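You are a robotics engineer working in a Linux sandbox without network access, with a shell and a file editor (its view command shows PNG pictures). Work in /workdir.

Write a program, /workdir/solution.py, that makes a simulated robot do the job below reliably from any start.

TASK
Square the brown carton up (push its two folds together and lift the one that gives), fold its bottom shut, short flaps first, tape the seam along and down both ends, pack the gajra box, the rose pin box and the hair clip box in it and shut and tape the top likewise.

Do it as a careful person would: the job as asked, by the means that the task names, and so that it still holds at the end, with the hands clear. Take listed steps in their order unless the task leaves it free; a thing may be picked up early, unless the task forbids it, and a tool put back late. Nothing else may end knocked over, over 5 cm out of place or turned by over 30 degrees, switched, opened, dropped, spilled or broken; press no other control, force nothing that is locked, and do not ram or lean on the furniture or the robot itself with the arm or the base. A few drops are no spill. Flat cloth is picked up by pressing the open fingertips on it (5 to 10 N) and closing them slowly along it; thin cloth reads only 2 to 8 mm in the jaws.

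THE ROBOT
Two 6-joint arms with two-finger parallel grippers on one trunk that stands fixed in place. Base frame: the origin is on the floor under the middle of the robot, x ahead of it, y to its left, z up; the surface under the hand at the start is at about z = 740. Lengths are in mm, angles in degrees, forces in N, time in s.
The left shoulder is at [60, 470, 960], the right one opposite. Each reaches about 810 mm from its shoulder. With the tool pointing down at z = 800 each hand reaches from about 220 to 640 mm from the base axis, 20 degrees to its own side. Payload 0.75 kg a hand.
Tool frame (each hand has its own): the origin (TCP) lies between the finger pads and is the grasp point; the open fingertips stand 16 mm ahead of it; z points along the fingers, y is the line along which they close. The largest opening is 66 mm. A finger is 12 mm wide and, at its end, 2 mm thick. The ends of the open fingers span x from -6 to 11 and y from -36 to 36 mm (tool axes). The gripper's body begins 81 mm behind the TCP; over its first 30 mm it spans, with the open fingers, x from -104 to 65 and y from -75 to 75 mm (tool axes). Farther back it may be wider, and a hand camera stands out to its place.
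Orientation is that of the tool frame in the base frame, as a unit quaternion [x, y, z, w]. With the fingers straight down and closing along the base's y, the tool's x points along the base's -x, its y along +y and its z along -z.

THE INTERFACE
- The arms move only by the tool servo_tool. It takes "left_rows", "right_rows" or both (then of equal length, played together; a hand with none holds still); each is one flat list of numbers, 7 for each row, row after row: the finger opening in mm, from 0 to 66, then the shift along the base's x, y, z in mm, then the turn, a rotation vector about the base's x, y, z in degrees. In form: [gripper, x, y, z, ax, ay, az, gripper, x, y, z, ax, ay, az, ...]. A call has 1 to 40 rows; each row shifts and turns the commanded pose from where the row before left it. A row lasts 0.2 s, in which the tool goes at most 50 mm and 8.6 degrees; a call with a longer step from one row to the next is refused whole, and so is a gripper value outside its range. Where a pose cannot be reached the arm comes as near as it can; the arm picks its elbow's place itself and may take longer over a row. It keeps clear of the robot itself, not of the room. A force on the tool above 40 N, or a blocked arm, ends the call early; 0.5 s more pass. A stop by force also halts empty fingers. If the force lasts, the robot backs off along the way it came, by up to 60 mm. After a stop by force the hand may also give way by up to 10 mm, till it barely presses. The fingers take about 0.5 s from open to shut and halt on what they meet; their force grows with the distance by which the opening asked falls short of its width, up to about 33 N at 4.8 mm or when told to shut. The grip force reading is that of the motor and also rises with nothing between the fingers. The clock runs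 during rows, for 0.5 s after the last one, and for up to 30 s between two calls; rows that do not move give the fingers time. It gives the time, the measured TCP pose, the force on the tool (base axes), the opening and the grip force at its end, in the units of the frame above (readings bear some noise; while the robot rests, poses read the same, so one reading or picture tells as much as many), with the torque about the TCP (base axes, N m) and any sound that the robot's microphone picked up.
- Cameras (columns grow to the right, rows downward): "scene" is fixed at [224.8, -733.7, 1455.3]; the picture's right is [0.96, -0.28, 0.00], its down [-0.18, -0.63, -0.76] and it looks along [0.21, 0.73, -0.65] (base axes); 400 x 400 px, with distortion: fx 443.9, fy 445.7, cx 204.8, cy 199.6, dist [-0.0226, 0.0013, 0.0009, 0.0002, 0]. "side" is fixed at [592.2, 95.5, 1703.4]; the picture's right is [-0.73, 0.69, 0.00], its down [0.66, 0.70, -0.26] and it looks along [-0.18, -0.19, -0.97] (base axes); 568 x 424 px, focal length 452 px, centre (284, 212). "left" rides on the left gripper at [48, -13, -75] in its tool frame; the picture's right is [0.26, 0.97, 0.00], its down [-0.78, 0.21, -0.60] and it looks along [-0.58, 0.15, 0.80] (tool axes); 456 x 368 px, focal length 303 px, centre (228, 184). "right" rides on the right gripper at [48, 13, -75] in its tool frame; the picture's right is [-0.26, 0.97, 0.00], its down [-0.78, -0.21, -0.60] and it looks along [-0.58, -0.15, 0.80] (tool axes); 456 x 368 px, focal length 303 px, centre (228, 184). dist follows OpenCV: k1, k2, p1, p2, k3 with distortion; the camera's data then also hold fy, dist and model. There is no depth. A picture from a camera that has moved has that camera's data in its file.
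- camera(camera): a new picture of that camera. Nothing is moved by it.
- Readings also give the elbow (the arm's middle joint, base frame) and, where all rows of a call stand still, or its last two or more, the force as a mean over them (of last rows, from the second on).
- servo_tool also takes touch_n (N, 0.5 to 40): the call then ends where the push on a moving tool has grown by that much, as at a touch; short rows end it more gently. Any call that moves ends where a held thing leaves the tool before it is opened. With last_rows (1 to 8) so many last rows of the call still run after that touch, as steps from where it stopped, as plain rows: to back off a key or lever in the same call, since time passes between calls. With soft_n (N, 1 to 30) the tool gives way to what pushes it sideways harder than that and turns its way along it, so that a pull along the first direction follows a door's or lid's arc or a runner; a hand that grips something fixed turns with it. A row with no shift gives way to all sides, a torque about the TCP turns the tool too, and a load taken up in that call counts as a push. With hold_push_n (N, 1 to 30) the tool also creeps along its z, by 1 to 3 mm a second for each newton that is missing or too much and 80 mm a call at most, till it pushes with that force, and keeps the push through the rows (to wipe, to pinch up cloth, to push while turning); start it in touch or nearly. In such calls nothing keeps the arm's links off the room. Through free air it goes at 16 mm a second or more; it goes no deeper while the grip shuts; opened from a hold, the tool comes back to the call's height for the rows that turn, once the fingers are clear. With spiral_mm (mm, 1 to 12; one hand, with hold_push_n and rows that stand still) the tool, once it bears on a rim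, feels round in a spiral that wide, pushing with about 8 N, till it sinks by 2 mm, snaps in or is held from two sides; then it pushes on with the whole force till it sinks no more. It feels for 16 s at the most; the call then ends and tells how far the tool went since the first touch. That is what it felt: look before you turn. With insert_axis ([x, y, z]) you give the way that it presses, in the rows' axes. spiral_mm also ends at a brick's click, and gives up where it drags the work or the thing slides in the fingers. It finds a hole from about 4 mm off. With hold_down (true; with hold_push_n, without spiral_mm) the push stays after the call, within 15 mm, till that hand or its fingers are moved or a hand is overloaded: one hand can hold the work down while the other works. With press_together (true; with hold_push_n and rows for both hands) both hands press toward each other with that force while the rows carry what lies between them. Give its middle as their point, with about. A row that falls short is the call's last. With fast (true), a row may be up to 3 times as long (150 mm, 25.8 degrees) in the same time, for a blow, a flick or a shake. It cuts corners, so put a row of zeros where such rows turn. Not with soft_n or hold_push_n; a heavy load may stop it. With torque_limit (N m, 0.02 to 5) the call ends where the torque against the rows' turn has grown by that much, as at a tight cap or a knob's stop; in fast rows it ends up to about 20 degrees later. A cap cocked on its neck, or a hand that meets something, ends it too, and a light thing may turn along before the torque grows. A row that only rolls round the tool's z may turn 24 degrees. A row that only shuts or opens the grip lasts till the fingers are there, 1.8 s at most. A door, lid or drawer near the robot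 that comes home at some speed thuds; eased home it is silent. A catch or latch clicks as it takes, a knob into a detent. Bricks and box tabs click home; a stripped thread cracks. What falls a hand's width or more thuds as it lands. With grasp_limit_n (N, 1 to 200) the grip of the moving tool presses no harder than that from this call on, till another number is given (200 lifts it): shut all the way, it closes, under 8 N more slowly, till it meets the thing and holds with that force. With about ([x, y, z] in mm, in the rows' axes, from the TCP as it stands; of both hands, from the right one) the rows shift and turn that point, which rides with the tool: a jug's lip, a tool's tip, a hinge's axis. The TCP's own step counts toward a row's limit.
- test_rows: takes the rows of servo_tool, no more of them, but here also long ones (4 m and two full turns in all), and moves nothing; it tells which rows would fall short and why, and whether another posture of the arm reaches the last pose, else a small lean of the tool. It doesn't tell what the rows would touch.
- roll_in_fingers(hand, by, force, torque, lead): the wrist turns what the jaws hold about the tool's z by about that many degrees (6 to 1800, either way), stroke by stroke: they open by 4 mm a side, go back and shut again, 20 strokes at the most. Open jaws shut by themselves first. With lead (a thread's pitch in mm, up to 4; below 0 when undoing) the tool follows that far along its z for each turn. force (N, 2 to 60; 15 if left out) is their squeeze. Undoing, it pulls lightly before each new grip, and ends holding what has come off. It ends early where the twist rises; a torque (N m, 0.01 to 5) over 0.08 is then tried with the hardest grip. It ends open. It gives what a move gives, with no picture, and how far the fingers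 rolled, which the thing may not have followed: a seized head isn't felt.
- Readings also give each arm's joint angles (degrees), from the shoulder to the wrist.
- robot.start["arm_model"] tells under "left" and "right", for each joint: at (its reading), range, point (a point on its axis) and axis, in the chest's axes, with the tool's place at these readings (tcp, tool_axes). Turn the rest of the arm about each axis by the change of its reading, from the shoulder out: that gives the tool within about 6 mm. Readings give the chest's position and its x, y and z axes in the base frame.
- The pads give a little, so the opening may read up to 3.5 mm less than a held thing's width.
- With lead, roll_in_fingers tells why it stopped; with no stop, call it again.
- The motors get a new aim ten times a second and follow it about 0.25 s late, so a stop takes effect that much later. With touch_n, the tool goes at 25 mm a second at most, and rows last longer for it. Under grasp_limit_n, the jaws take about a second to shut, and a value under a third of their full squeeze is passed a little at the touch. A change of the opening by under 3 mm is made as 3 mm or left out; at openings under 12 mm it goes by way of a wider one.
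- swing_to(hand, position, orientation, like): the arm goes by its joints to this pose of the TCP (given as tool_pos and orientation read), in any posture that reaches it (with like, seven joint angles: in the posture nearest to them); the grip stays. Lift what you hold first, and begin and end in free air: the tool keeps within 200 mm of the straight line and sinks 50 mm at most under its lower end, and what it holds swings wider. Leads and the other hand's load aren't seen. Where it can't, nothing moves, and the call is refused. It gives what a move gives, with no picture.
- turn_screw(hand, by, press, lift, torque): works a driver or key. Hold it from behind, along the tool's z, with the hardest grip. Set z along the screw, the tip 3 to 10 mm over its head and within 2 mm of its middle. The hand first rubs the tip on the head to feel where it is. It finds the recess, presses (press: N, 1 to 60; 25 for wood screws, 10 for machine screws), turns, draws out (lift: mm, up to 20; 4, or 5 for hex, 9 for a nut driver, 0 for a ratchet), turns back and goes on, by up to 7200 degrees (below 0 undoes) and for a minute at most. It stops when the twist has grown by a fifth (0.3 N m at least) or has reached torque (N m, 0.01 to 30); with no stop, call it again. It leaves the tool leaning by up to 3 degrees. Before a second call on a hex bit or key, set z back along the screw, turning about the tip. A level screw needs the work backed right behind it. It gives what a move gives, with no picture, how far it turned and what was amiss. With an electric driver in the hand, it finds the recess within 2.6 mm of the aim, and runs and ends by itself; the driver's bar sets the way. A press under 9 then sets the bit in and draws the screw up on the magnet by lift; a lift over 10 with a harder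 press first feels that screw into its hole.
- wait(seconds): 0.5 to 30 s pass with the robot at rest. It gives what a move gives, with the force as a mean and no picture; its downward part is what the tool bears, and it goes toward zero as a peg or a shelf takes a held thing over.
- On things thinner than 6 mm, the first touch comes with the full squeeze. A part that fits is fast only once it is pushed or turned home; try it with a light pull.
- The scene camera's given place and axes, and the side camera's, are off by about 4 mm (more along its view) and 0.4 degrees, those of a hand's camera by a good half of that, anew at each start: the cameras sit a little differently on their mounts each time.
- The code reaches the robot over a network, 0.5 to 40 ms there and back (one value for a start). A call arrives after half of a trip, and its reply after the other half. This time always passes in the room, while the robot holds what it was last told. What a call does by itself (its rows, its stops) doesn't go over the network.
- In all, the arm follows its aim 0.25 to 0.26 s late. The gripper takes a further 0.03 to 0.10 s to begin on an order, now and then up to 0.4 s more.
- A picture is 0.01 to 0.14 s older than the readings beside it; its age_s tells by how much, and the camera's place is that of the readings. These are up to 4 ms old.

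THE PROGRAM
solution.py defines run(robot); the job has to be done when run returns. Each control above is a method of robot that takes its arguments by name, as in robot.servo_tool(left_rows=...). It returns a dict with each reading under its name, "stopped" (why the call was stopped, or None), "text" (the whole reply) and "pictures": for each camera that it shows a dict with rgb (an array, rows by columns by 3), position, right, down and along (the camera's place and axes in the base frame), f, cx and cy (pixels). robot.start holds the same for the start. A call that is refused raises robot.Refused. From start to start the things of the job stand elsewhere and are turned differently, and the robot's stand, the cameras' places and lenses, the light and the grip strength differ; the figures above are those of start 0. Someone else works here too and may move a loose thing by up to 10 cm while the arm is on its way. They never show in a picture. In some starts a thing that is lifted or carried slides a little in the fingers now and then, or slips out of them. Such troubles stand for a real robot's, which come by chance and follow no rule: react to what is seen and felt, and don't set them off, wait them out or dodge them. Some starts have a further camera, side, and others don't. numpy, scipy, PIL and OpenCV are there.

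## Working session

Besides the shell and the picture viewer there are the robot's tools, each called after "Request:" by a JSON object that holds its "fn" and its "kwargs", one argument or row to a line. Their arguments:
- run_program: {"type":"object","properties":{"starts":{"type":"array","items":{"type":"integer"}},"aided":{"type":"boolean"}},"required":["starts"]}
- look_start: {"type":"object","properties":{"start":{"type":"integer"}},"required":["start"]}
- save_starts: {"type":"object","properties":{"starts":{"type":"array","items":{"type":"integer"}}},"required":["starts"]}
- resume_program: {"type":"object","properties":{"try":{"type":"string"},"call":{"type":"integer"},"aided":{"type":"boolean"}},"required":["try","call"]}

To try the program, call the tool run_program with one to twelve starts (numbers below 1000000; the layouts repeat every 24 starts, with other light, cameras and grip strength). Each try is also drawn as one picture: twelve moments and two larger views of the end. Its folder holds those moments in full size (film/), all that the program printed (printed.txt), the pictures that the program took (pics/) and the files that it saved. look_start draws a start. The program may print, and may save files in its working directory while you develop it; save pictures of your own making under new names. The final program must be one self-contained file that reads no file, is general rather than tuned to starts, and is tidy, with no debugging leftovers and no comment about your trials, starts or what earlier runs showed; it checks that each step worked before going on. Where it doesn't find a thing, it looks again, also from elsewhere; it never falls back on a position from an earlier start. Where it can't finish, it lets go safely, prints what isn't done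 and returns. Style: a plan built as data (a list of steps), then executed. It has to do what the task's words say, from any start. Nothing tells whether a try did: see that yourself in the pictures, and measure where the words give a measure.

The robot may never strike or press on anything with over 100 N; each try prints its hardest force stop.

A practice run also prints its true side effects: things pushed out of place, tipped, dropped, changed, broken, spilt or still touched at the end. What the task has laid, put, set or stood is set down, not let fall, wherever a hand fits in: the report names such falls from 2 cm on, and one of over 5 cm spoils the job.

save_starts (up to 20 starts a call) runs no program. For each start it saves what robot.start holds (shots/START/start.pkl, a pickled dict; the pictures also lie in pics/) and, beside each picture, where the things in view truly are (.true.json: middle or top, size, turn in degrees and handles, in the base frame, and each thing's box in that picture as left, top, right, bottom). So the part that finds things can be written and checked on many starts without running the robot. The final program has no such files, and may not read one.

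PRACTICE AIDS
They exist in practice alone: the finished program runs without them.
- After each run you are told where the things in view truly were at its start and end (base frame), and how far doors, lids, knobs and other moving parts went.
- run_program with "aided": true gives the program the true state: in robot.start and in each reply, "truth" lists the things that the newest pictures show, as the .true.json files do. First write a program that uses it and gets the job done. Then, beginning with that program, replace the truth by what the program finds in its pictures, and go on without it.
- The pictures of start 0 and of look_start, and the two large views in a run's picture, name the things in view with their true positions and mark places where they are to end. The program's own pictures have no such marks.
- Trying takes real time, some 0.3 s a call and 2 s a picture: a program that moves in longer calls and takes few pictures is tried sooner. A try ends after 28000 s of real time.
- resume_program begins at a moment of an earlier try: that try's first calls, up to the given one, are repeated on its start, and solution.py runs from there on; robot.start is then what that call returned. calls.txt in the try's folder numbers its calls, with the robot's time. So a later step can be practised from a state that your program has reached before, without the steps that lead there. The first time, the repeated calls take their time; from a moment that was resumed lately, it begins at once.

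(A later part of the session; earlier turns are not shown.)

```bash
cd /workdir && cat src/main.py && sed -n 190,334p src/core.py && cat t49.py | head -50 && cat t48.py | head -40
```

```text
# ---------------------------------------------------------------- the plan

# Each stage is a list of steps. After trouble its stage begins again; steps that are done already do nothing.
SEALING = [(Job.fetch_gun,), (Job.shut_long_flaps,), (Job.tack_seam,), (Job.tape_seam,), (Job.end_taping,),
           (Job.check_tape,)]
PLAN = [
    ("find the things", [(Job.survey,), (Job.calibrate,)]),
    ("square the carton up", [(Job.find_stance,), (Job.clear_table,), (Job.slide_flat,), (Job.squeeze_open,),
                              (Job.stand_up,), (Job.bend_square,)]),
    ("fold the bottom's near flap", [(Job.fold_short_flap, "near")]),
    ("fold the bottom's far flap", [(Job.fold_short_flap, "far")]),
    ("shut and tape the bottom", SEALING),
    ("turn the carton over", [(Job.push_aside,), (Job.turn_over,)]),
    ("make room for the hand", [(Job.open_flap,)]),
    ("pack the gajra box", [(Job.hand_over, "gajra box"), (Job.pack, "gajra box", -1)]),
    ("pack the hair clip box", [(Job.hand_over, "hair clip box"), (Job.pack, "hair clip box", 1)]),
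    ("pack the rose pin box", [(Job.hand_over, "rose pin box"), (Job.pack, "rose pin box", 0)]),
    ("fold the top's near flap", [(Job.fold_short_flap, "near")]),
    ("fold the top's far flap", [(Job.fold_short_flap, "far")]),
    ("raise the long flap again", [(Job.raise_flap,)]),
    ("shut and tape the top", SEALING),
]
ATTEMPTS = 8


def execute(job, name, steps):
    """Returns whether the stage got done."""
    for attempt in range(ATTEMPTS):
        job.attempt = attempt
        try:
            for action, *arguments in steps:
                action(job, *arguments)
            return True
        except (Trouble, job.rig.robot.Refused) as trouble:
            print(f"Trying to {name}: {trouble}.")
            job.let_go()
    return False


def run(robot):
    job = Job(robot)
    for done, (name, steps) in enumerate(PLAN):
        if not execute(job, name, steps):
            print("Not done: " + "; ".join(name for name, _ in PLAN[done:]) + ".")
            return
    print("The carton is packed and taped shut.")
    def note(self, reply):
        self.reading = reply
        self.heard += reply.get("heard", "")
        return reply

    def rips(self):
        """How often the tape has been heard to unroll without parting in between."""
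        return max(part.count("rip") for part in self.heard.split("snap"))

    def read_angles(self, hand):
        R = Rotation.from_quat(self.reading[hand + "_orientation"]).as_matrix()
        rough = np.delete(vec(*self.reading[hand + "_joint angles"]), 2)
        return joints(hand, vec(*self.reading[hand + "_tool_pos"]) + R[:, 2] * TIP, R, rough)

    def angles(self, hand):
        return self.read_angles(hand) + self.zero[hand]

    def pose(self, hand):
        return chain(hand, self.angles(hand))[:2]

    def set_zero(self, hand, zero):
        self.q[hand], self.zero[hand] = self.q[hand] + zero - self.zero[hand], zero
        self.goal[hand] = Way(*chain(hand, self.q[hand])[:2], self.goal[hand].grip)

    def force(self, hand):
        return vec(*self.reading.get(hand + "_mean force", self.reading[hand + "_ft_force"]))

    def lag(self, hand):
        return self.pose(hand)[0] - self.goal[hand].tip

    def width(self, hand):
        return self.reading[hand + "_grip_width"]

    def restart(self, hand, grip, push=(0, 0, 0)):
        """Reckons a hand's command from its measured pose."""
        goal = self.goal[hand] = Way(*self.pose(hand), grip, push)
        q = self.q[hand] = self.angles(hand)
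        self.aim[hand], self.slack[hand] = q - self.zero[hand] - give(hand, q, goal.push), np.zeros(6)
        self.sent[hand] = self.command(hand, goal)

    def halt(self, *moved):
        """A stop ends both hands' push. Those that did not move are sent to their goals again with the next move."""
        goals, self.relaxed = dict(self.goal), set(HANDS)
        for hand in HANDS:
            self.restart(hand, goals[hand].grip)
        self.goal.update({hand: goals[hand] for hand in HANDS if hand not in moved})

    def fall_short(self):
        """Takes back the commands that an arm could not follow. Returns whether they missed by only a little."""
        worst, self.q = 0, {hand: self.angles(hand) for hand in HANDS}
        for hand, mm, turn in re.findall(r"(\w+) hand out of reach.*short by (\S+) mm and (\S+)", self.reading["text"]):
            (p, R), goal = self.sent[hand], self.goal[hand]
            self.restart(hand, goal.grip, goal.push)
            shift, twist = self.sent[hand][0] - p, rvec(self.sent[hand][1] @ R.T)
            self.sent[hand] = (p + at_most(shift, float(mm)), rmat(at_most(twist, float(turn))) @ R)
            worst = max(worst, float(mm) + 2 * float(turn))
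        return worst < 16

    def lost_grip(self, widths):
        """Whether fingers that were shut on something of these widths now close further."""
        self.note(self.robot.wait(seconds=1.5))
        return any(self.goal[hand].grip == 0 and width > 1 and self.width(hand) < max(0.6 * width, width - 9, 1)
                   for hand, width in widths.items())

    def command(self, hand, way):
        """The TCP pose to ask for so that the hand gets to this waypoint."""
        q = self.q[hand] = joints(hand, way.tip, way.R, self.q[hand])
        aim = q - self.zero[hand] - give(hand, q, way.push)
        self.slack[hand] = np.clip(self.slack[hand] + (aim - self.aim[hand]) / 0.4, -1, 1)
        self.aim[hand] = aim
        tip, R = chain(hand, aim + FRICTION * self.slack[hand] * (abs(q[4]) > 8))[:2]
        return tip - R[:, 2] * TIP, R

    def subdivide(self, paths, step, turn):
        """The hands' waypoints side by side, in steps of a row's length."""
        plan, starts = [], self.goal
        for i in range(max(map(len, paths.values()))):
            ends = {hand: path[min(i, len(path) - 1)] for hand, path in paths.items()}
            count = 1 + int(max(max(np.linalg.norm(end.tip - starts[hand].tip) / step,
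                                    np.linalg.norm(rvec(end.R @ starts[hand].R.T)) / turn)
                                for hand, end in ends.items()) - 1e-6)
            plan += [{hand: starts[hand].toward(end, (j + 1) / count) for hand, end in ends.items()}
                     for j in range(count)]
            starts = plan[-1]
        return plan

    def play(self, plan, options):
        """Plays as much of a plan as fits in one call. Returns the rest of it."""
        rows, trail = {hand: [] for hand in (*self.relaxed, *plan[0])}, []
        while plan and len(trail) < 35:
            self.goal.update(plan[0])
            plan, ends = plan[1:], {hand: self.command(hand, self.goal[hand]) for hand in rows}
            steps = {hand: (p - self.sent[hand][0], rvec(R @ self.sent[hand][1].T)) for hand, (p, R) in ends.items()}
            parts = 1 + int((np.linalg.norm(list(steps.values()), axis=2) / (48, 8.3)).max())
            for _ in range(parts):
                for hand, (shift, turn) in steps.items():
                    rows[hand] += np.r_[self.goal[hand].grip, shift / parts, turn / parts].tolist()
                    self.sent[hand] = (self.sent[hand][0] + shift / parts, rmat(turn / parts) @ self.sent[hand][1])
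                trail.append((plan, dict(self.goal), dict(self.sent)))
        reply = self.note(self.robot.servo_tool(**{hand + "_rows": rows[hand] for hand in rows}, **options))
        self.stop = reply["stopped"] or "".join(str(reply[key]) for key in reply if "out of reach" in key)
        row = re.search(r"row (\d+)", self.stop)
        plan, self.goal, self.sent = trail[:int(row[1]) if row else None][-1]
        self.relaxed = set()
        return plan

    def move(self, step=30, turn=6, rest=0, free=0, options=None, **paths):
        """Plays each hand's waypoints, together. A free move also corrects that share of what the model missed.
        Returns whether it ran to its end. It goes on where a row fell a little short or a grip only gave a little."""
        plan = self.subdivide({hand: path if isinstance(path, list) else [path] for hand, path in paths.items()},
                              step, turn)
        plan += plan[-1:] * rest
        while plan:
            widths = {hand: self.width(hand) for hand in paths}
            plan = self.play(plan, options or {})
            if self.reading["stopped"]:
                if "left the tool" not in self.stop or self.lost_grip(widths):
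                    self.halt(*paths)
                    return False
                self.halt()
            elif self.stop and not self.fall_short():
                return False
        for hand in paths if free and not self.stop else ():
            (tip, R), goal, (p, S) = self.pose(hand), self.goal[hand], self.sent[hand]
            miss = tip - R[:, 2] * TIP - goal.tip + goal.R[:, 2] * TIP
            self.sent[hand] = (p + miss * free, S @ slerp(np.eye(3), goal.R.T @ R, free))
        return True

    def swing(self, hand, q, push=(0, 0, 0)):
        """Goes by the joints to a posture; unlike a move, this can pass the straight wrist."""
        self.q[hand], goal = q, Way(*chain(hand, q)[:2], self.goal[hand].grip, push)
        p, R = self.command(hand, goal)
        self.note(self.robot.swing_to(hand=hand, position=p.tolist(), like=np.insert(self.aim[hand], 2, 0).tolist(),
                                      orientation=Rotation.from_matrix(R).as_quat().tolist()))
        self.sent[hand], self.goal[hand] = (p, R), goal
        if self.reading["stopped"]:
            self.halt(hand)
            raise Trouble(self.reading["stopped"].split(";")[0])

    def shift(self, hand, by, grip=None, **how):
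        return self.move(**{hand: self.goal[hand].shifted(by, grip)}, **how)

    def grip(self, hand, opening, rest=3):
        goal = self.goal[hand]
        return self.move(**{hand: goal.shifted(0, opening, goal.push)}, rest=rest)
import re,sys,glob
# roller path with sounds
for d in sorted(glob.glob(f'runs/{sys.argv[1]}_start{sys.argv[2]}')):
    out=[];last=None
    for l in open(d+'/trace.txt'):
        w=l.split()
        m=re.search(r'R\[(.*?)\] e\[(.*?)\] F\[(.*?)\] g(\d+).*roller\[(.*?)\] lean(-?\d+).*in\[(.*?)\](.*)',l)
        if not m or (sys.argv[3:] and w[0] not in sys.argv[3:]): continue
        a,s,h=[float(x) for x in m[5].split()]
        if abs(s)>60: continue
        n=w[1].split('<')[0]+'<'+w[1].split('<')[-1][-4:]
        if n!=last: out.append(f'\n{w[0]} {n}:'); last=n
        out.append(f"({a:.0f},{s:.0f},{h:.0f} l{m[6]} g{m[4]})"+m[8].strip().replace('rip','R').replace('snap','S').replace(', ',''))
    print(' '.join(out))
import re,sys,glob
for d in sorted(glob.glob(f'runs/{sys.argv[1]}_*')):
    if sys.argv[2:] and d.split('start')[1] not in sys.argv[2:]: continue
    out=[]
    for l in open(d+'/trace.txt'):
        w=l.split()
        if w[1].startswith(('press','sweep')):
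            m=re.search(r'R\[.*? g(\d+).*roller\[(.*?)\] lean(-?\d+).*in\[.*?\](.*)',l)
            if not m: out.append('?'); continue
            a,s,h=[float(x) for x in m[2].split()]
            if not out: out=[f"{d[-2:]}/{w[0]} {'near' if a>0 else 'far '} s{s:.0f}"]
            out.append(f"{abs(a):.0f},{h:.0f},g{m[1]}"+m[4].strip().replace('rip','R').replace('snap','S').replace(', ',''))
        elif out: print(' '.join(out)); out=[]
```

```bash
cd /workdir && python3 t49.py 124 40 12,13 2>&1 | cut -c1-140 | head -90
```

```text
(no output)
```

```bash
cd /workdir && python3 t49.py 124 40 12 13 2>&1 | cut -c1-700 | head -50; echo; python3 t48.py 124 55 49 51 53 | cut -c1-420
```

```text
12 glide<seam: (-64,-52,63 l15 g19) 
12 aim_gun<seam: (-68,-47,50 l15 g19) (-70,-3,30 l15 g19) 
12 roll<_top: (-11,-0,31 l13 g19) (-10,-3,12 l13 g19)R (-10,-3,12 l13 g19) (-10,-3,12 l13 g19) (-35,-10,12 l1 g19)RR (-52,-10,12 l0 g19)R (-76,-10,12 l1 g19)R (-93,-10,12 l0 g19)R (-89,-8,30 l1 g19) 
12 roll<seam: (-145,-8,77 l-5 g19) 
12 tack_seam<run: (-149,-7,77 l-5 g19) 
12 glide<go: (-149,-7,77 l-5 g19) (-149,-7,77 l-5 g19) 
12 tack_seam<run: (-151,-7,76 l-4 g19) 
13 roll<wall: (-141,-9,-4 l-35 g19) 
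13 press<wall: (-129,-5,-14 l-35 g19) (-116,-8,-11 l-35 g19) (-116,-9,-11 l-35 g19)R (-116,-6,-13 l-34 g19) (-115,-10,-24 l-34 g19)R (-115,-11,-31 l-34 g19) (-115,-17,-42 l-34 g19)R 
13 roll<wall: (-147,-13,22 l-34 g19) (-148,-9,-15 l-33 g19) 
13 press<wall: (-134,-8,-21 l-34 g19) (-116,-7,-17 l-34 g19) (-115,-11,-15 l-35 g19)R 
13 roll<wall: (-149,-11,23 l-34 g19) 
13 roll<_top: (-97,-8,32 l13 g19) (-111,-14,4 l16 g19)R (-115,-19,-11 l16 g19) (-115,-20,-19 l16 g19) (-116,-19,-22 l31 g20) (-115,-21,-20 l36 g22) (-115,-19,-19 l40 g23) (-118,-20,-16 l44 g25) (-117,-21,-15 l47 g26) (-117,-19,-15 l47 g26) (-118,-21,-15 l48 g27) (-116,-19,-14 l48 g27) (-115,-22,-10 l51 g29) (17,-35,31 l24 g18)S (-179,9,-19 l13 g18)RS (-181,-1,-61 l13 g18) (-179,-1,-67 l13 g18) (-179,-1,-75 l13 g18) (-190,9,-20 l24 g18) (-190,-13,-50 l13 g18) (-188,-24,-93 l13 g18) (-187,-25,-100 l13 g18) (-186,-25,-107 l13 g18) (-205,-13,-52 l23 g18) (-191,26,-83 l13 g18) (-188,15,-125 l13 g18) (-186,15,-134 l12 g18) (-187,15,-139 l13 g18) (-209,26,-82 l23 g18) (-204,-26,-114 l12 g18) (-201,
13 withdraw<t_go: (-230,-34,-48 l23 g18)

49/13 far  s-3 117,-10,g21 114,-8,g21R 115,-9,g21 115,-19,g21 115,-27,g21R 115,-33,g21 116,-41,g21R
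49/13 far  s-4 121,-17,g21 115,-16,g21 116,-15,g21R
49/13 near s-14 122,-13,g21 117,-10,g21 117,-10,g21 117,-12,g22 117,-13,g22 118,-17,g22 116,-17,g23 117,-18,g24 118,-19,g24 118,-19,g25 118,-17,g25
49/13 near s1 140,-17,g24 122,-11,g24 119,-12,g24 119,-12,g24 118,-10,g24R 119,-12,g24 118,-20,g24 119,-29,g24R 120,-34,g24 119,-38,g24 118,-45,g24R
51/13 far  s-8 123,-9,g21 115,-6,g21 115,-6,g21R 114,-5,g21 114,-18,g21 115,-23,g21R 115,-32,g21 114,-38,g22 115,-45,g22R
51/13 far  s-5 121,-15,g22 115,-12,g22R
51/13 near s-15 122,-9,g21 116,-9,g21 115,-8,g21R 117,-13,g21 116,-22,g22R 116,-27,g22 116,-32,g22 116,-41,g22R
53/13 far  s13 124,-14,g22 116,-12,g22 115,-12,g22 116,-15,g22R 115,-18,g22 115,-25,g22R 115,-34,g23 116,-43,g23R
53/13 far  s11 125,-19,g23 115,-15,g23R
53/13 near s1 123,-10,g22 117,-11,g22 115,-11,g22R 117,-19,g22 116,-26,g22R 116,-30,g22 116,-38,g23 117,-46,g23R
55/13 far  s8 120,-10,g21 116,-7,g21 116,-8,g21R 115,-8,g21 115,-14,g21 115,-25,g22R 115,-32,g22 115,-41,g22R
55/13 far  s6 119,-15,g22 115,-9,g22R
55/13 near s-7 117,-10,g21 117,-10,g21 116,-10,g21R 117,-22,g22R 117,-25,g22 117,-32,g23 117,-33,g23 118,-43,g24 117,-46,g24 118,-52,g24 118,-54,g24
55/13 near s-21 129,-2,g24 117,-3,g24 114,2,g24 111,3,g24 110,5,g24 86,13,g23
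55/13 near s-33 131,-14,g22 119,-10,g22 119,-10,g22 118,-9,g22 119,-13,g22 119,-13,g23 119,-13,g23 120,-17,g24 118,-15,g24 121,-14,g24
55/13 near s-25 146,-11,g24 124,-9,g24 121,-7,g24 120,-7,g24
55/13 near s-25 145,-18,g24 126,-17,g24 121,-20,g24
55/13 near s-23 146,-28,g24 126,-28,g24 120,-27,g24
55/13 near s-49 148,-11,g24 129,-11,g24 122,-9,g24 121,-6,g24
55/13 near s-49 147,-19,g24 127,-18,g24 122,-18,g24
55/13 near s-46 147,-29,g24 128,-30,g24 122,-25,g24
55/13 near s-8 119,-6,g21 115,1,g21R 113,5,g21 113,5,g21 113,4,g22 115,3,g22 115,1,g22 115,2,g22 115,1,g23 115,2,g23
55/13 near s-18 127,0,g22 109,6,g22 107,8,g22 96,11,g22
55/13 near s-18 126,-10,g22 115,-1,g22 112,2,g22 109,4,g22 109,5,g22 110,3,g22 110,3,g21 109,5,g21 109,4,g21 109,4,g21 109,4,g21
55/13 near s-13 127,-4,g21 116,-2,g21 109,5,g21R 109,6,g21 109,5,g21 109,6,g22 109,4,g22 109,5,g22 108,6,g23 109,5,g23 109,4,g23
55/13 near s-20 129,6,g22 109,9,g22 106,9,g22 98,12,g22
55/13 near s-15 126,-10,g22 117,-6,g22 111,4,g22 111,4,g22 111,4,g22 111,4,g22 111,8,g21
55/13 near s-91 144,-0,g21 126,5,g21 120,5,g21 116,7,g21
55/13 near s-89 142,-8,g21 125,-2,g21 120,-1,g21 116,-1,g21
55/13 near s-92 142,-16,g21 124,-13,g21 120,-14,g21 118,-12,g21 117,-12,g21
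```

```bash
cd /workdir && for s in 55 49 51 53; do echo "## $s"; python3 t49.py 124 $s 13 2>&1 | cut -c1-420 | sed -n 7,13p; done; grep -n "^13 press" runs/124_start55/trace.txt | sed -n 11,22p | cut -c1-330
```

```text
## 55
13 roll<_top: (-91,2,25 l12 g21) (-94,0,12 l13 g21)R (-93,0,12 l13 g21) (-93,0,12 l13 g21) (-72,-2,11 l25 g21)R (-51,-4,11 l25 g21)R (-32,-3,12 l25 g21)R (-12,-1,12 l26 g21)R (9,-1,12 l26 g21)R (30,-5,12 l26 g21)R (51,-2,12 l26 g21)R (71,-3,12 l26 g21)R (92,-4,12 l25 g21)R (94,-4,25 l23 g21) 
13 roll<wall: (129,-8,-5 l73 g21) 
13 press<wall: (117,-7,-10 l73 g21) (117,-8,-10 l71 g21) (116,-12,-10 l71 g21)R (117,-11,-22 l71 g22)R (117,-11,-25 l71 g22) (117,-11,-32 l71 g23) (117,-14,-33 l71 g23) (118,-17,-43 l71 g24) (117,-19,-46 l71 g24) (118,-22,-52 l72 g24) (118,-22,-54 l73 g24) 
13 roll<wall: (163,-24,-5 l60 g24) (162,-24,-33 l60 g24) 
13 press<wall: (129,-21,-2 l71 g24) (117,-22,-3 l72 g24) (114,-21,2 l73 g24) (111,-23,3 l74 g24) (110,-26,5 l74 g24) (86,-39,13 l78 g23) 
13 roll<wall: (149,-33,19 l69 g22) (148,-31,-17 l69 g22) 
13 press<wall: (131,-33,-14 l72 g22) (119,-33,-10 l72 g22) (119,-35,-10 l72 g22) (118,-36,-9 l72 g22) (119,-42,-13 l71 g22) (119,-43,-13 l72 g23) (119,-44,-13 l72 g23) (120,-45,-17 l71 g24) (118,-44,-15 l72 g24) (121,-43,-14 l73 g24) 
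## 49
13 roll<_top: (-86,-7,29 l11 g21) (-90,-12,12 l13 g21)R (-90,-12,12 l13 g21) (-90,-12,12 l13 g21) (-68,-12,12 l26 g21)R (-47,-12,12 l25 g21)R (-27,-12,12 l26 g21)R (-6,-14,12 l26 g21)R (16,-13,12 l26 g21)R (33,-14,12 l26 g21)R (55,-15,12 l26 g21)R (76,-15,12 l26 g21)R (98,-13,12 l26 g21)R (98,-14,29 l23 g21) 
13 roll<wall: (139,-11,-10 l72 g21) 
13 press<wall: (122,-14,-13 l73 g21) (117,-14,-10 l72 g21) (117,-14,-10 l72 g21) (117,-18,-12 l71 g22) (117,-16,-13 l71 g22) (118,-20,-17 l71 g22) (116,-22,-17 l71 g23) (117,-24,-18 l71 g24) (118,-23,-19 l71 g24) (118,-25,-19 l71 g25) (118,-21,-17 l72 g25) 
13 roll<wall: (178,-12,-7 l59 g24) (176,0,-44 l59 g24) 
13 press<wall: (140,1,-17 l71 g24) (122,-5,-11 l72 g24) (119,-7,-12 l72 g24) (119,-8,-12 l72 g24) (118,-10,-10 l72 g24)R (119,-10,-12 l72 g24) (118,-6,-20 l72 g24) (119,-9,-29 l72 g24)R (120,-9,-34 l72 g24) (119,-9,-38 l73 g24) (118,-10,-45 l73 g24)R 
13 roll<wall: (179,1,-7 l59 g24) 
13 roll<seam: (18,2,53 l14 g21)S
## 51
13 roll<_top: (-89,-5,28 l12 g21) (-90,-7,12 l12 g21)R (-91,-6,12 l13 g21) (-92,-6,12 l13 g21) (-69,-8,11 l25 g21)R (-49,-9,11 l25 g21)R (-27,-9,11 l24 g21)R (-6,-9,11 l24 g21)R (14,-10,11 l24 g21)R (35,-10,11 l24 g21)R (55,-11,11 l25 g21)R (77,-11,11 l24 g21)R (96,-13,11 l25 g21)R (95,-12,31 l23 g21) 
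13 roll<wall: (134,-11,-6 l72 g21) 
13 press<wall: (122,-15,-9 l73 g21) (116,-12,-9 l72 g21) (115,-12,-8 l73 g21)R (117,-12,-13 l71 g21) (116,-12,-22 l71 g22)R (116,-14,-27 l72 g22) (116,-14,-32 l72 g22) (116,-14,-41 l72 g22)R 
13 roll<wall: (143,-16,23 l69 g22) 
13 roll<seam: (12,-13,55 l12 g22)S
## 53
13 roll<_top: (-95,7,25 l12 g22) (-98,3,12 l14 g22)R (-96,3,12 l13 g22) (-96,3,12 l13 g22) (-74,2,11 l25 g22)R (-55,4,12 l26 g22)R (-34,3,12 l26 g22)R (-13,3,12 l25 g22)R (8,2,12 l25 g22)R (27,3,12 l26 g22)R (52,1,11 l25 g22)R (71,2,12 l25 g22)R (90,1,12 l26 g22)R (95,3,26 l23 g22) 
13 roll<wall: (137,3,-9 l72 g22) 
13 press<wall: (123,1,-10 l73 g22) (117,0,-11 l72 g22) (115,-4,-11 l72 g22)R (117,-5,-19 l71 g22) (116,-6,-26 l71 g22)R (116,-7,-30 l71 g22) (116,-9,-38 l71 g23) (117,-12,-46 l70 g23)R 
13 roll<wall: (156,-8,5 l63 g23) 
13 roll<seam: (29,-11,56 l6 g23)R
172:13 press<roll_wall [598|255] L[377 33 908] e[0 1 3] F[2 -2 27] g50.0 lag28 R[91 93 981] e[3 -3 -5] F[-1 3 -7] g21.8 lag38 T 363,-22,160 sh89 f90,90,90,90 roller[117. -7. -10.] lean73 sw1 tw-2 rel[1. -7. -0.] in[-195. 31. -25.]  
173:13 press<roll_wall [599|256] L[377 33 908] e[0 1 3] F[2 -1 27] g50.0 lag28 R[93 92 985] e[-2 -2 -3] F[-4 5 -6] g21.8 lag33 T 363,-22,160 sh89 f90,90,90,90 roller[117. -8. -10.] lean71 sw1 tw-1 rel[1. -6. 1.] in[-195. 31. -25.]  
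174:13 press<roll_wall [600|257] L[377 33 908] e[0 1 3] F[2 -2 27] g50.0 lag28 R[95 92 987] e[-1 -4 1] F[-4 0 -3] g21.9 lag28 T 363,-22,160 sh89 f90,90,90,90 roller[116. -12. -10.] lean71 sw-1 tw1 rel[-0. -5. 2.] in[-195. 31. -25.] rip 
175:13 press<roll_wall [601|258] L[377 33 908] e[0 1 3] F[2 -2 27] g50.0 lag28 R[96 92 975] e[-1 -4 -4] F[-5 -1 -2] g22.3 lag27 T 363,-22,160 sh89 f90,90,90,90 roller[117. -11. -22.] lean71 sw-1 tw1 rel[-1. -5. 3.] in[-194. 31. -25.] rip 
176:13 press<roll_wall [602|259] L[377 33 908] e[0 1 3] F[2 -2 28] g50.0 lag28 R[95 92 972] e[-1 -4 -2] F[-4 -1 -3] g22.6 lag27 T 363,-22,160 sh89 f90,90,90,90 roller[117. -11. -25.] lean71 sw-1 tw1 rel[-1. -5. 5.] in[-195. 31. -25.]  
177:13 press<roll_wall [603|260] L[377 33 908] e[0 1 3] F[2 -2 27] g50.0 lag28 R[96 93 965] e[-1 -3 -4] F[-5 0 -3] g23.0 lag28 T 363,-22,160 sh89 f90,90,90,90 roller[117. -11. -32.] lean71 sw-2 tw2 rel[-2. -4. 6.] in[-195. 30. -24.]  
178:13 press<roll_wall [604|261] L[377 33 908] e[0 1 3] F[2 -2 27] g50.0 lag28 R[95 94 962] e[-1 -2 -1] F[-8 1 -1] g23.5 lag25 T 363,-22,160 sh89 f90,90,90,90 roller[117. -14. -33.] lean71 sw-2 tw3 rel[-2. -3. 8.] in[-195. 30. -25.]  
179:13 press<roll_wall [605|262] L[377 33 908] e[0 1 3] F[2 -2 29] g50.0 lag28 R[96 94 954] e[-1 -2 -1] F[-7 2 -1] g24.1 lag25 T 363,-22,160 sh89 f90,90,90,90 roller[118. -17. -43.] lean71 sw-4 tw4 rel[-3. -2. 11.] in[-195. 30. -24.]  
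180:13 press<roll_wall [606|263] L[377 33 908] e[0 1 3] F[2 -1 27] g50.0 lag28 R[95 94 950] e[-1 -1 1] F[-9 4 -2] g24.5 T 363,-22,160 sh89 f90,90,90,90 roller[117. -19. -46.] lean71 sw-4 tw5 rel[-4. -0. 11.] in[-196. 30. -24.]  
181:13 press<roll_wall [607|264] L[377 33 908] e[0 1 3] F[2 0 27] g50.0 lag28 R[97 93 942] e[1 -2 1] F[-9 2 -2] g24.7 T 365,-23,161 sh89 f90,90,90,90 roller[118. -22. -52.] lean72 sw-6 tw8 rel[-4. 1. 12.] in[-196. 30. -24.]  
182:13 press<roll_wall [609|265] L[377 33 908] e[0 1 3] F[1 0 28] g50.0 lag28 R[97 92 936] e[1 -2 1] F[-8 3 0] g24.7 lag25 T 366,-24,161 sh89 f90,90,90,90 roller[118. -22. -54.] lean73 sw-6 tw7 rel[-3. 1. 12.] in[-196. 30. -24.]  
185:13 press<roll_wall [616|268] L[377 33 908] e[0 1 3] F[1 -1 27] g50.0 lag28 R[88 94 994] e[1 -1 0] F[-1 0 -2] g24.7 lag25 T 366,-24,161 sh89 f90,90,90,90 roller[129. -21. -2.] lean71 sw-6 tw7 rel[-3. 0. 11.] in[-196. 30. -24.]  
```

```bash
cd /workdir; sed -n '/^class Gun/,/^class Leaflet/p' src/shapes.py; grep -n -A14 "^def gun_axes\|^def gun_grip\|^def handle_grip" src/*.py | cut -d- -f3- | cut -c1-170
```

```text
class Gun(Thing):
    """The tape gun, its nose toward yaw. Roll is 0 where it lies hub up, 90 standing on the tape and 180 hub down."""
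    roll: int = 0

    def axes(self):
        return rot(Z, self.yaw) @ rot(Y, {0: 0, 90: -21, 180: -4}[self.roll]) @ rot(X, -self.roll)

    def point(self, *local):
        return self.at(z=TABLE + 29 + 20 * sin(self.roll)) + vec(*local) @ self.axes().T

    def apart(self, other):
        return np.hypot(self.x - other.x, self.y - other.y) + abs(wrap(self.yaw - other.yaw)) + abs(self.roll - other.roll)

    def blocks(self):
        parts = (((-89, -18, 0), (128, 22, 36)), ((35, 8.5, 0), (104, 104, 58)), ((115, -35, 0), (76, 56, 56)))
        return [Block(self.point(*centre), self.axes(), size) for centre, size in parts]

    def patches(self, eye):
        side = np.sign((eye - self.point(0, 0, 0)) @ self.axes()[:, 2])
        ring, axle = np.array([az(a) for a in range(0, 390, 30)]), vec(35, 8.5, 2)
        disc = np.array([[ring[0], *ring[i:i + 3]] for i in range(0, 12, 2)])
        band = np.array([[a + Z, b + Z, b - Z, a - Z] for a, b in zip(ring, ring[1:])])
        hub, roll = axle + disc * 38 + Z * 25 * side, axle + np.r_[band, disc + Z * side] * (54, 54, 24)
        plate = [(None, self.point([(-45, -40, -27), (-45, 8, -27), (55, 28, -27), (155, -58, -27)]))]
        return plate * int(side < 0) + [("red", np.r_[self.blocks()[0].faces(), self.point(*hub)]), ("tape", self.point(*roll))]


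@dataclass
class Nose(Thing):
    """The taped nose of the hanging gun. It travels toward yaw and the handle leans that way. The roller lies aside
    to the left of x, y, z, and the nose is swung to the left."""
    z: float
    lean: float
    aside: float = 0.0
    swing: float = 0.0

    def axes(self):
        return gun_axes(az(self.yaw), self.lean) @ rot(Y, -self.swing)

    def faces(self):
        rim = np.array([vec(-100, 5, 0)] + [az(a) * 12.5 for a in range(-85, 96, 30)] + [vec(-100, 15, 0)])
        band = np.array([[a + Z * 24, b + Z * 24, b - Z * 24, a - Z * 24] for a, b in zip(rim, rim[1:])])
        return self.at(0, self.aside, self.z) + band @ self.axes().T


class Leaflet(Thing):
src/moves.py:97:def gun_grip(gun):
    """The fingertips' pose for holding the lying gun by its handle."""
    tip, R = gun.at(-43, -18, TABLE + 3), rot(Z, gun.yaw) @ DOWN @ HALF_TURN
    roll = joints("right", tip, R)[5]
    return Way(tip, R @ rot(Z, np.clip(roll, -167, 167) - roll), 55)


src/moves.py:104:def handle_grip(pad, yaw, roll, tilt, side=0):
    """The fingertips' pose that puts the pads at a place on the fallen gun's handle."""
    R = rot(az(yaw), side) @ leaning(az(yaw), tilt) @ rot(Z, roll)
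    return Way(pad + R[:, 2] * 20, R)


def with_gun(way):
    """The nearest waypoint that the right arm reaches while it carries the gun."""
    wrist = way.tip - way.R[:, 2] * HAND - SHOULDER["right"]
    out, roll = np.hypot(*wrist[:2]), joints("right", way.tip, way.R)[5]
    shift = np.clip(out, 280, np.sqrt(575**2 - wrist[2]**2)) - out
    return Way(way.tip + level(wrist) * shift, way.R @ rot(Z, np.clip(roll, -160, 160) - roll), 0, GUN_WEIGHT)


src/moves.py:118:def gun_axes(t, lean):
    """The axes of the gun hanging nose down, leaning toward the direction t in which it travels."""
    nose, flank = -Z * cos(lean) - t * sin(lean), np.cross(Z, t)
    return np.column_stack([nose, np.cross(flank, nose), flank])
```

```bash
cd /workdir && ls runs/124_start55 runs/124_start55/film; ls runs/124_start55/pics | grep png | tail -22 | tr '\n' ' '; cat src/dev.py | cut -c1-200
```

```text
runs/124_start55:
calls.txt
data.pkl
film
film.png
log.txt
pics
printed.txt
solution.py
trace.txt

runs/124_start55/film:
00_0s.png
01_67s.png
02_149s.png
03_208s.png
04_351s.png
05_432s.png
06_515s.png
07_606s.png
08_744s.png
09_790s.png
10_948s.png
11_948s.png
371_scene.png 372_side.png 373_scene.png 381_side.png 382_scene.png 383_side.png 384_scene.png 385_left.png 386_side.png 387_scene.png 390_side.png 391_scene.png 403_left.png 405_left.png 409_side.png 410_scene.png 413_side.png 414_scene.png 415_left.png 497_scene.png 498_side.png 499_scene.png 
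import pickle, builtins, traceback, time, json
np.set_printoptions(precision=0,suppress=True,linewidth=200)
_LOG=open('log.txt','a')
def print(*a,**k): builtins.print(*a,file=_LOG,flush=True,**k)
TRUTH={}; SHOTS=[]; SNAPS=[]; OPT=globals().get('OPT',{})
class Spy:
    def __init__(s,robot): s.r=robot; s.start=robot.start; s.Refused=robot.Refused; s.last=robot.start; s.n=OPT.get('call',0); s.take(robot.start)
    def take(s,r):
        for t in r.get('truth',[]): TRUTH[t['name']]=t; t['n']=s.n
        if 'left_tool_pos' in r: s.last=r
        for k in r:
            if 'out of reach' in k: print('   SHORT',k[:5],r[k][:130])
        if r.get('heard') and (OPT.get('verbose') or set(r['heard'].split(', '))-{'rip','snap'}): print('   HEARD',r['heard'].replace(', ',' '))
        if r.get('stopped'): print('   STOPPED',r['stopped'][:110])
        return r
    def __getattr__(s,name):
        if name.startswith('__'): raise AttributeError(name)
        def f(**kw):
            s.n+=1; r=s.take(getattr(s.r,name)(**kw))
            if name=='camera': SHOTS.append((s.n,kw['camera'],{k:v for k,v in s.last.items() if k not in('text','pictures','arm_model','truth')},dict(TRUTH)))
            return r
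        return f
def true_carton(like):
    T=TRUTH
    if 'brown carton left wall' not in T or 'brown carton back wall' not in T: return None
    L,B=T['brown carton left wall'],T['brown carton back wall']; e=vec(*B['centre'])-vec(*B['pivot']); k=vec(*L['axis']); a=L['now']
    pl=vec(*L['pivot']); pb=vec(*B['pivot']); e=unit(e); c=2*vec(*L['centre'])-pl; s=unit(vec(*L['centre'])-pl)
    F=T.get('brown carton'); m=(vec(*F['centre'])+vec(*B['centre']))/2 if F and F.get('n')==B.get('n') else vec(*B['centre'])+(vec(*L['centre'])-pl)*np.sign((vec(*L['centre'])-pb)@(vec(*L['centre'])-p
    yaw=like.yaw+wrap(azimuth(e)-like.yaw,180); out=replace(like,x=m[0],y=m[1],yaw=yaw,shear=a if like.stance!='upright' else 180-a); out.z=m[2]; out.tilt=np.degrees(np.arccos(abs(k[2])))
    if like.stance!='lying':
        for n in('front','back','left','right'):
            f=T.get(f"brown carton {n} {'top' if like.stance=='upright' else 'bottom'} flap")
            if f: d=vec(*f['pivot'])-m; setattr(out,SIDES[int(round((azimuth(d)-yaw)/90))%4],f['now'])
    return out
def cs(c): return f"{c.x:.0f},{c.y:.0f},{c.yaw:.0f} sh{c.shear:.0f}"+(f" f{c.near:.0f},{c.right:.0f},{c.far:.0f},{c.left:.0f}" if c.stance!='lying' else '')
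def truegun(R):
    from scipy.optimize import least_squares
    g=TRUTH['red tape gun']; cc=vec(*g['centre']); d=cc-vec(*g['handles'][0]); G0=R@HALF_TURN@DOWN
    G=rmat(least_squares(lambda w:np.r_[rmat(w)@G0@vec(93.7,17.8,0)-d,(np.degrees(np.arccos((rmat(w)@G0)[2,2]))-g['tilt'])*1.5,.3*w@G0[:,0]],vec(0,0,0)).x)@G0
    return cc+G@vec(141.5,-50.5,0),G,G0
def status(job):
    rig=job.rig; o=f"[{rig.reading['time_s']:.0f}|{rig.robot.n}]"
    for h in HANDS:
        p,R=rig.pose(h)
        if h in job.rests and np.linalg.norm(p-job.rests[h].tip)<30: continue
        if h not in OPT.get('hands',HANDS): continue
        o+=f" {h[0].upper()}{p.round().astype(int)} e{(p-rig.goal[h].tip).round().astype(int)} F{rig.force(h).round().astype(int)} g{rig.width(h):.1f}"+(f" lag{lag:.0f}" if (lag:=np.linalg.norm(rig.se
    c=job.carton and true_carton(job.carton)
    if c: o+=' T '+cs(c)+(f' tilt{c.tilt:.0f}' if 1.5<c.tilt<88.5 else '')
    g=TRUTH.get('red tape gun')
    if g and g['tilt']>25 and job.carton:
        r,G,G0=truegun(rig.pose('right')[1]); r=r-c.at(z=c.top()); t=az(c.yaw)
        o+=f" roller{vec(r@t,r@az(c.yaw-90),r[2])} lean{np.degrees(np.arctan2(-G[:,0]@t,-G[2,0])):.0f} sw{np.degrees(np.arcsin(G[:,0]@np.cross(t,Z))):.0f} tw{np.degrees(np.arcsin(G[:,2]@t)):.0f} rel{r
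    return o.replace('[ ','[').replace('  ',' ').replace('  ',' ')
def wrap_method(cls,name,after):
    f=getattr(cls,name)
    def g(s,*a,**k):
        r=f(s,*a,**k); after(s,r,*a,**k); return r
    setattr(cls,name,g)
def _fc(s,r,*a,**k):
    c=true_carton(r)
    if c and (OPT.get('all') or r.apart(c)>8 or abs(r.shear-c.shear)>6 or max(abs(r.left-c.left),abs(r.right-c.right))>15): print(f"  carton {cs(r)} err {r.x-c.x:.0f},{r.y-c.y:.0f},{r.yaw-c.yaw:.0f} T
def _th(name,r,tag):
    t=TRUTH.get(name)
    if t and r and not OPT.get('all') and np.hypot(r.x-t['centre'][0],r.y-t['centre'][1])+abs(wrap(r.yaw-t['yaw'],180))<7: return
    if t and r: print(f"  {tag} {name[:5]} {r.x:.0f},{r.y:.0f},{r.yaw:.0f} err {r.x-t['centre'][0]:.0f},{r.y-t['centre'][1]:.0f},{wrap(r.yaw-t['yaw'],180):.0f}")
    else: print(' ',tag,name,r and (round(r.x),round(r.y),round(r.yaw)))
wrap_method(Job,'find_carton',_fc)
wrap_method(Job,'find_flaps',_fc)
wrap_method(Job,'find_stance',lambda s,r:_fc(s,s.carton))
def _hm(s,thing):
    match=Match(s.views(),thing,100); share,area=match.share(thing); d=match.climb(thing,8,2,pull=2).apart(thing)
    if share<.6 or d>8: print(f'  moved? {type(thing).__name__} share {share:.2f} area {area:.0f} d {d:.0f}')
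    return area>1200 and (share<0.3 or d>15)
Eyes.has_moved=_hm
wrap_method(Job,'find_box',lambda s,r,n,*a:_th(n,r,'box'))
wrap_method(Job,'find_gun',lambda s,r,*a:_th('red tape gun',r,'gun'))
wrap_method(Eyes,'close_look',lambda s,r,h,t:_th(getattr(t,'name','red tape gun'),r,'close '+h))
def _cal(s,r):
    print(f"  table {s.front:.0f},{s.edge:.0f} leaflet {s.leaflet.x:.0f},{s.leaflet.y:.0f} carton {cs(s.carton)} T {cs(true_carton(s.carton)) if true_carton(s.carton) else ''}",*[np.array2string(v,pre
wrap_method(Job,'take_stock',lambda s,r,v:_cal(s,r))
JOB=[]; NT=[]; STEP=[0]
for _n in('roll_top','roll_wall'): wrap_method(Job,_n,lambda s,r,*a,n=_n:print(' ',n,*[round(x) for x in a],'rips',r,s.rig.heard.replace('rip','R').replace('snap','S').replace(', ',''),f'g{s.rig.width
_sa=Eyes.sight_along
def _sight(s,c):
    f=_sa(s,c)
    def g(n):
        r=f(n); print('  nose',r and f'{r.aside:.0f},{r.z-n.z:.0f} sw{r.swing:.0f}',status(JOB[0]).split(' T ')[-1]); return r
    return g
Eyes.sight_along=_sight
_TR=open('trace.txt','w')
def _mv(s,r,**k):
    import sys
    f=sys._getframe(2); names=[]
    while f and len(names)<2:
        if f.f_code.co_name not in('g','f','must','_checked','shift','<lambda>','execute'): names.append(f.f_code.co_name)
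        f=f.f_back
    builtins.print(STEP[-1],'<'.join(names),status(JOB[0]),s.reading.get('heard',''),s.stop[:60],file=_TR,flush=True)
    if (OPT.get('verbose') or STEP[-1] in OPT.get('vs',())) and not k.get('free'):
        if OPT.get('verbose',0)>1: s.robot.camera(camera=OPT.get('cam','side'))
        print('  ',status(JOB[0]))
wrap_method(Rig,'move',_mv)
_move=Rig.move
def _checked(s,**kw):
    for h in HANDS:
        if h in kw and not kw.get('free'):
            ws=kw[h] if isinstance(kw[h],list) else [kw[h]]; mg=margin(h,[s.goal[h]]+ws,s.q[h])
            if mg<0: print('   margin',h,ws[-1].tip.round(),s.q[h].round(),'->',joints(h,ws[-1].tip,ws[-1].R,s.q[h]).round(),round(mg))
    return _move(s,**kw)
Rig.move=_checked
_st=View.stripe; STR={}
def _stripe(v,p,a):
    r=_st(v,p,a)
    if r is not None: k=tuple(p.round()); STR[k]=max(STR.get(k,0),r)
    return r
View.stripe=_stripe
_ct=Job.check_tape
def check_tape(s):
    STR.clear(); s.gaps+=list(s.carton.tape())*3*OPT.get('once',0)
    try: _ct(s)
    finally: print('  stripes',*[[int(100*STR.get(tuple(p.round()),-.01)) for p in ps] for ps in s.carton.tape().values()])
SEALING[-1]=(check_tape,)
def flat(o):
    if isinstance(o,(Job,Rig,Eyes,Way,Block,Thing)): return ('@',type(o).__name__,{k:flat(v) for k,v in o.__dict__.items() if k not in('robot','reading','first') and not(k=='rig' and isinstance(o,Eyes
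    if isinstance(o,dict): return {k:flat(v) for k,v in o.items()}
    if isinstance(o,(list,tuple)): return [flat(v) for v in o]
    return o
def unflat(o):
    if isinstance(o,tuple) and len(o)==3 and isinstance(o[0],str) and o[0]=='@':
        x=object.__new__(globals()[o[1]]); x.__dict__.update({k:unflat(v) for k,v in o[2].items()}); return x
    if isinstance(o,dict): return {k:unflat(v) for k,v in o.items()}
    if isinstance(o,list): return [unflat(v) for v in o]
    return o
def upgrade(job):
    e=job.eyes
    if 'doubt' in e.__dict__:
        e.brown={k:v['carton'] for k,v in e.__dict__.pop('doubt').items()}; e.decoys=np.zeros((0,4,3))
        if job.leaflet: e.set_decoys([],job.leaflet.faces(),[quad(vec(job.front+x,job.edge-y,TABLE),X*50,Y*50) for x,y in product(range(50,600,100),(860,960,1060))])
def run(robot):
    import zlib
    if OPT.get('states'): OPT.update(OPT['states'][min(OPT['states'],key=lambda t:abs(t-robot.start['time_s']))])
    spy=Spy(robot); job=Job(spy); first=OPT.get('first',0); t0=time.time()
    if 'state' in OPT:
        st,T=pickle.loads(zlib.decompress(OPT['state'])); old=unflat(st); TRUTH.update(T)
        for k in('rig','eyes'): getattr(job,k).__dict__.update(old.__dict__.pop(k).__dict__)
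        job.__dict__.update(old.__dict__); upgrade(job)
    JOB.append(job); i=-1; LAST=OPT.get('last',first+OPT.get('n',99)-1)
    class Done(Exception): pass
    def snap(i): SNAPS.append((i,spy.last['time_s'],spy.n,zlib.compress(pickle.dumps((flat(job),TRUTH)))))
    skip=[first]
    def logged(i,action):
        def f(job,*a):
            if i<skip[0]: return
            skip[0]=0; snap(i); STEP.append(i)
            if i>LAST: raise Done
            print(f'== {i} {action.__name__} {" ".join(str(x)[:5] for x in a)} {status(job)}')
            try: action(job,*a)
            except (Trouble,spy.Refused) as e:
                tb=traceback.extract_tb(e.__traceback__); print('!! TROUBLE',[f'{t.name}:{t.lineno}' for t in tb][1:][-4:])
                spy.camera(camera=job.eyes.fixed[-1]); print('  ',status(job))
                NT.append(i)
                if OPT.get('plain') or len(NT)>=OPT.get('cap',4) or NT.count(i)>=OPT.get('cap1',3): raise RuntimeError(str(e))
                raise
        return f
    try:
        for name,steps in PLAN:
            mine=[]
            for action,*a in steps: i+=1; mine.append((logged(i,action),*a))
            if not execute(job,name,mine): print('!! GAVE UP',name); break
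        else: snap(i+1); print('== END',status(job))
    except Done: print('== PAUSE',status(job))
    except Exception as e:
        tb=traceback.extract_tb(e.__traceback__); print('!! FAILED',repr(e),[f'{t.name}:{t.lineno}' for t in tb][-5:])
        for c in job.eyes.fixed: spy.camera(camera=c)
        print(status(job))
    print(f'real {time.time()-t0:.0f}s')
    pickle.dump((SNAPS,SHOTS),open('data.pkl','wb'))
```

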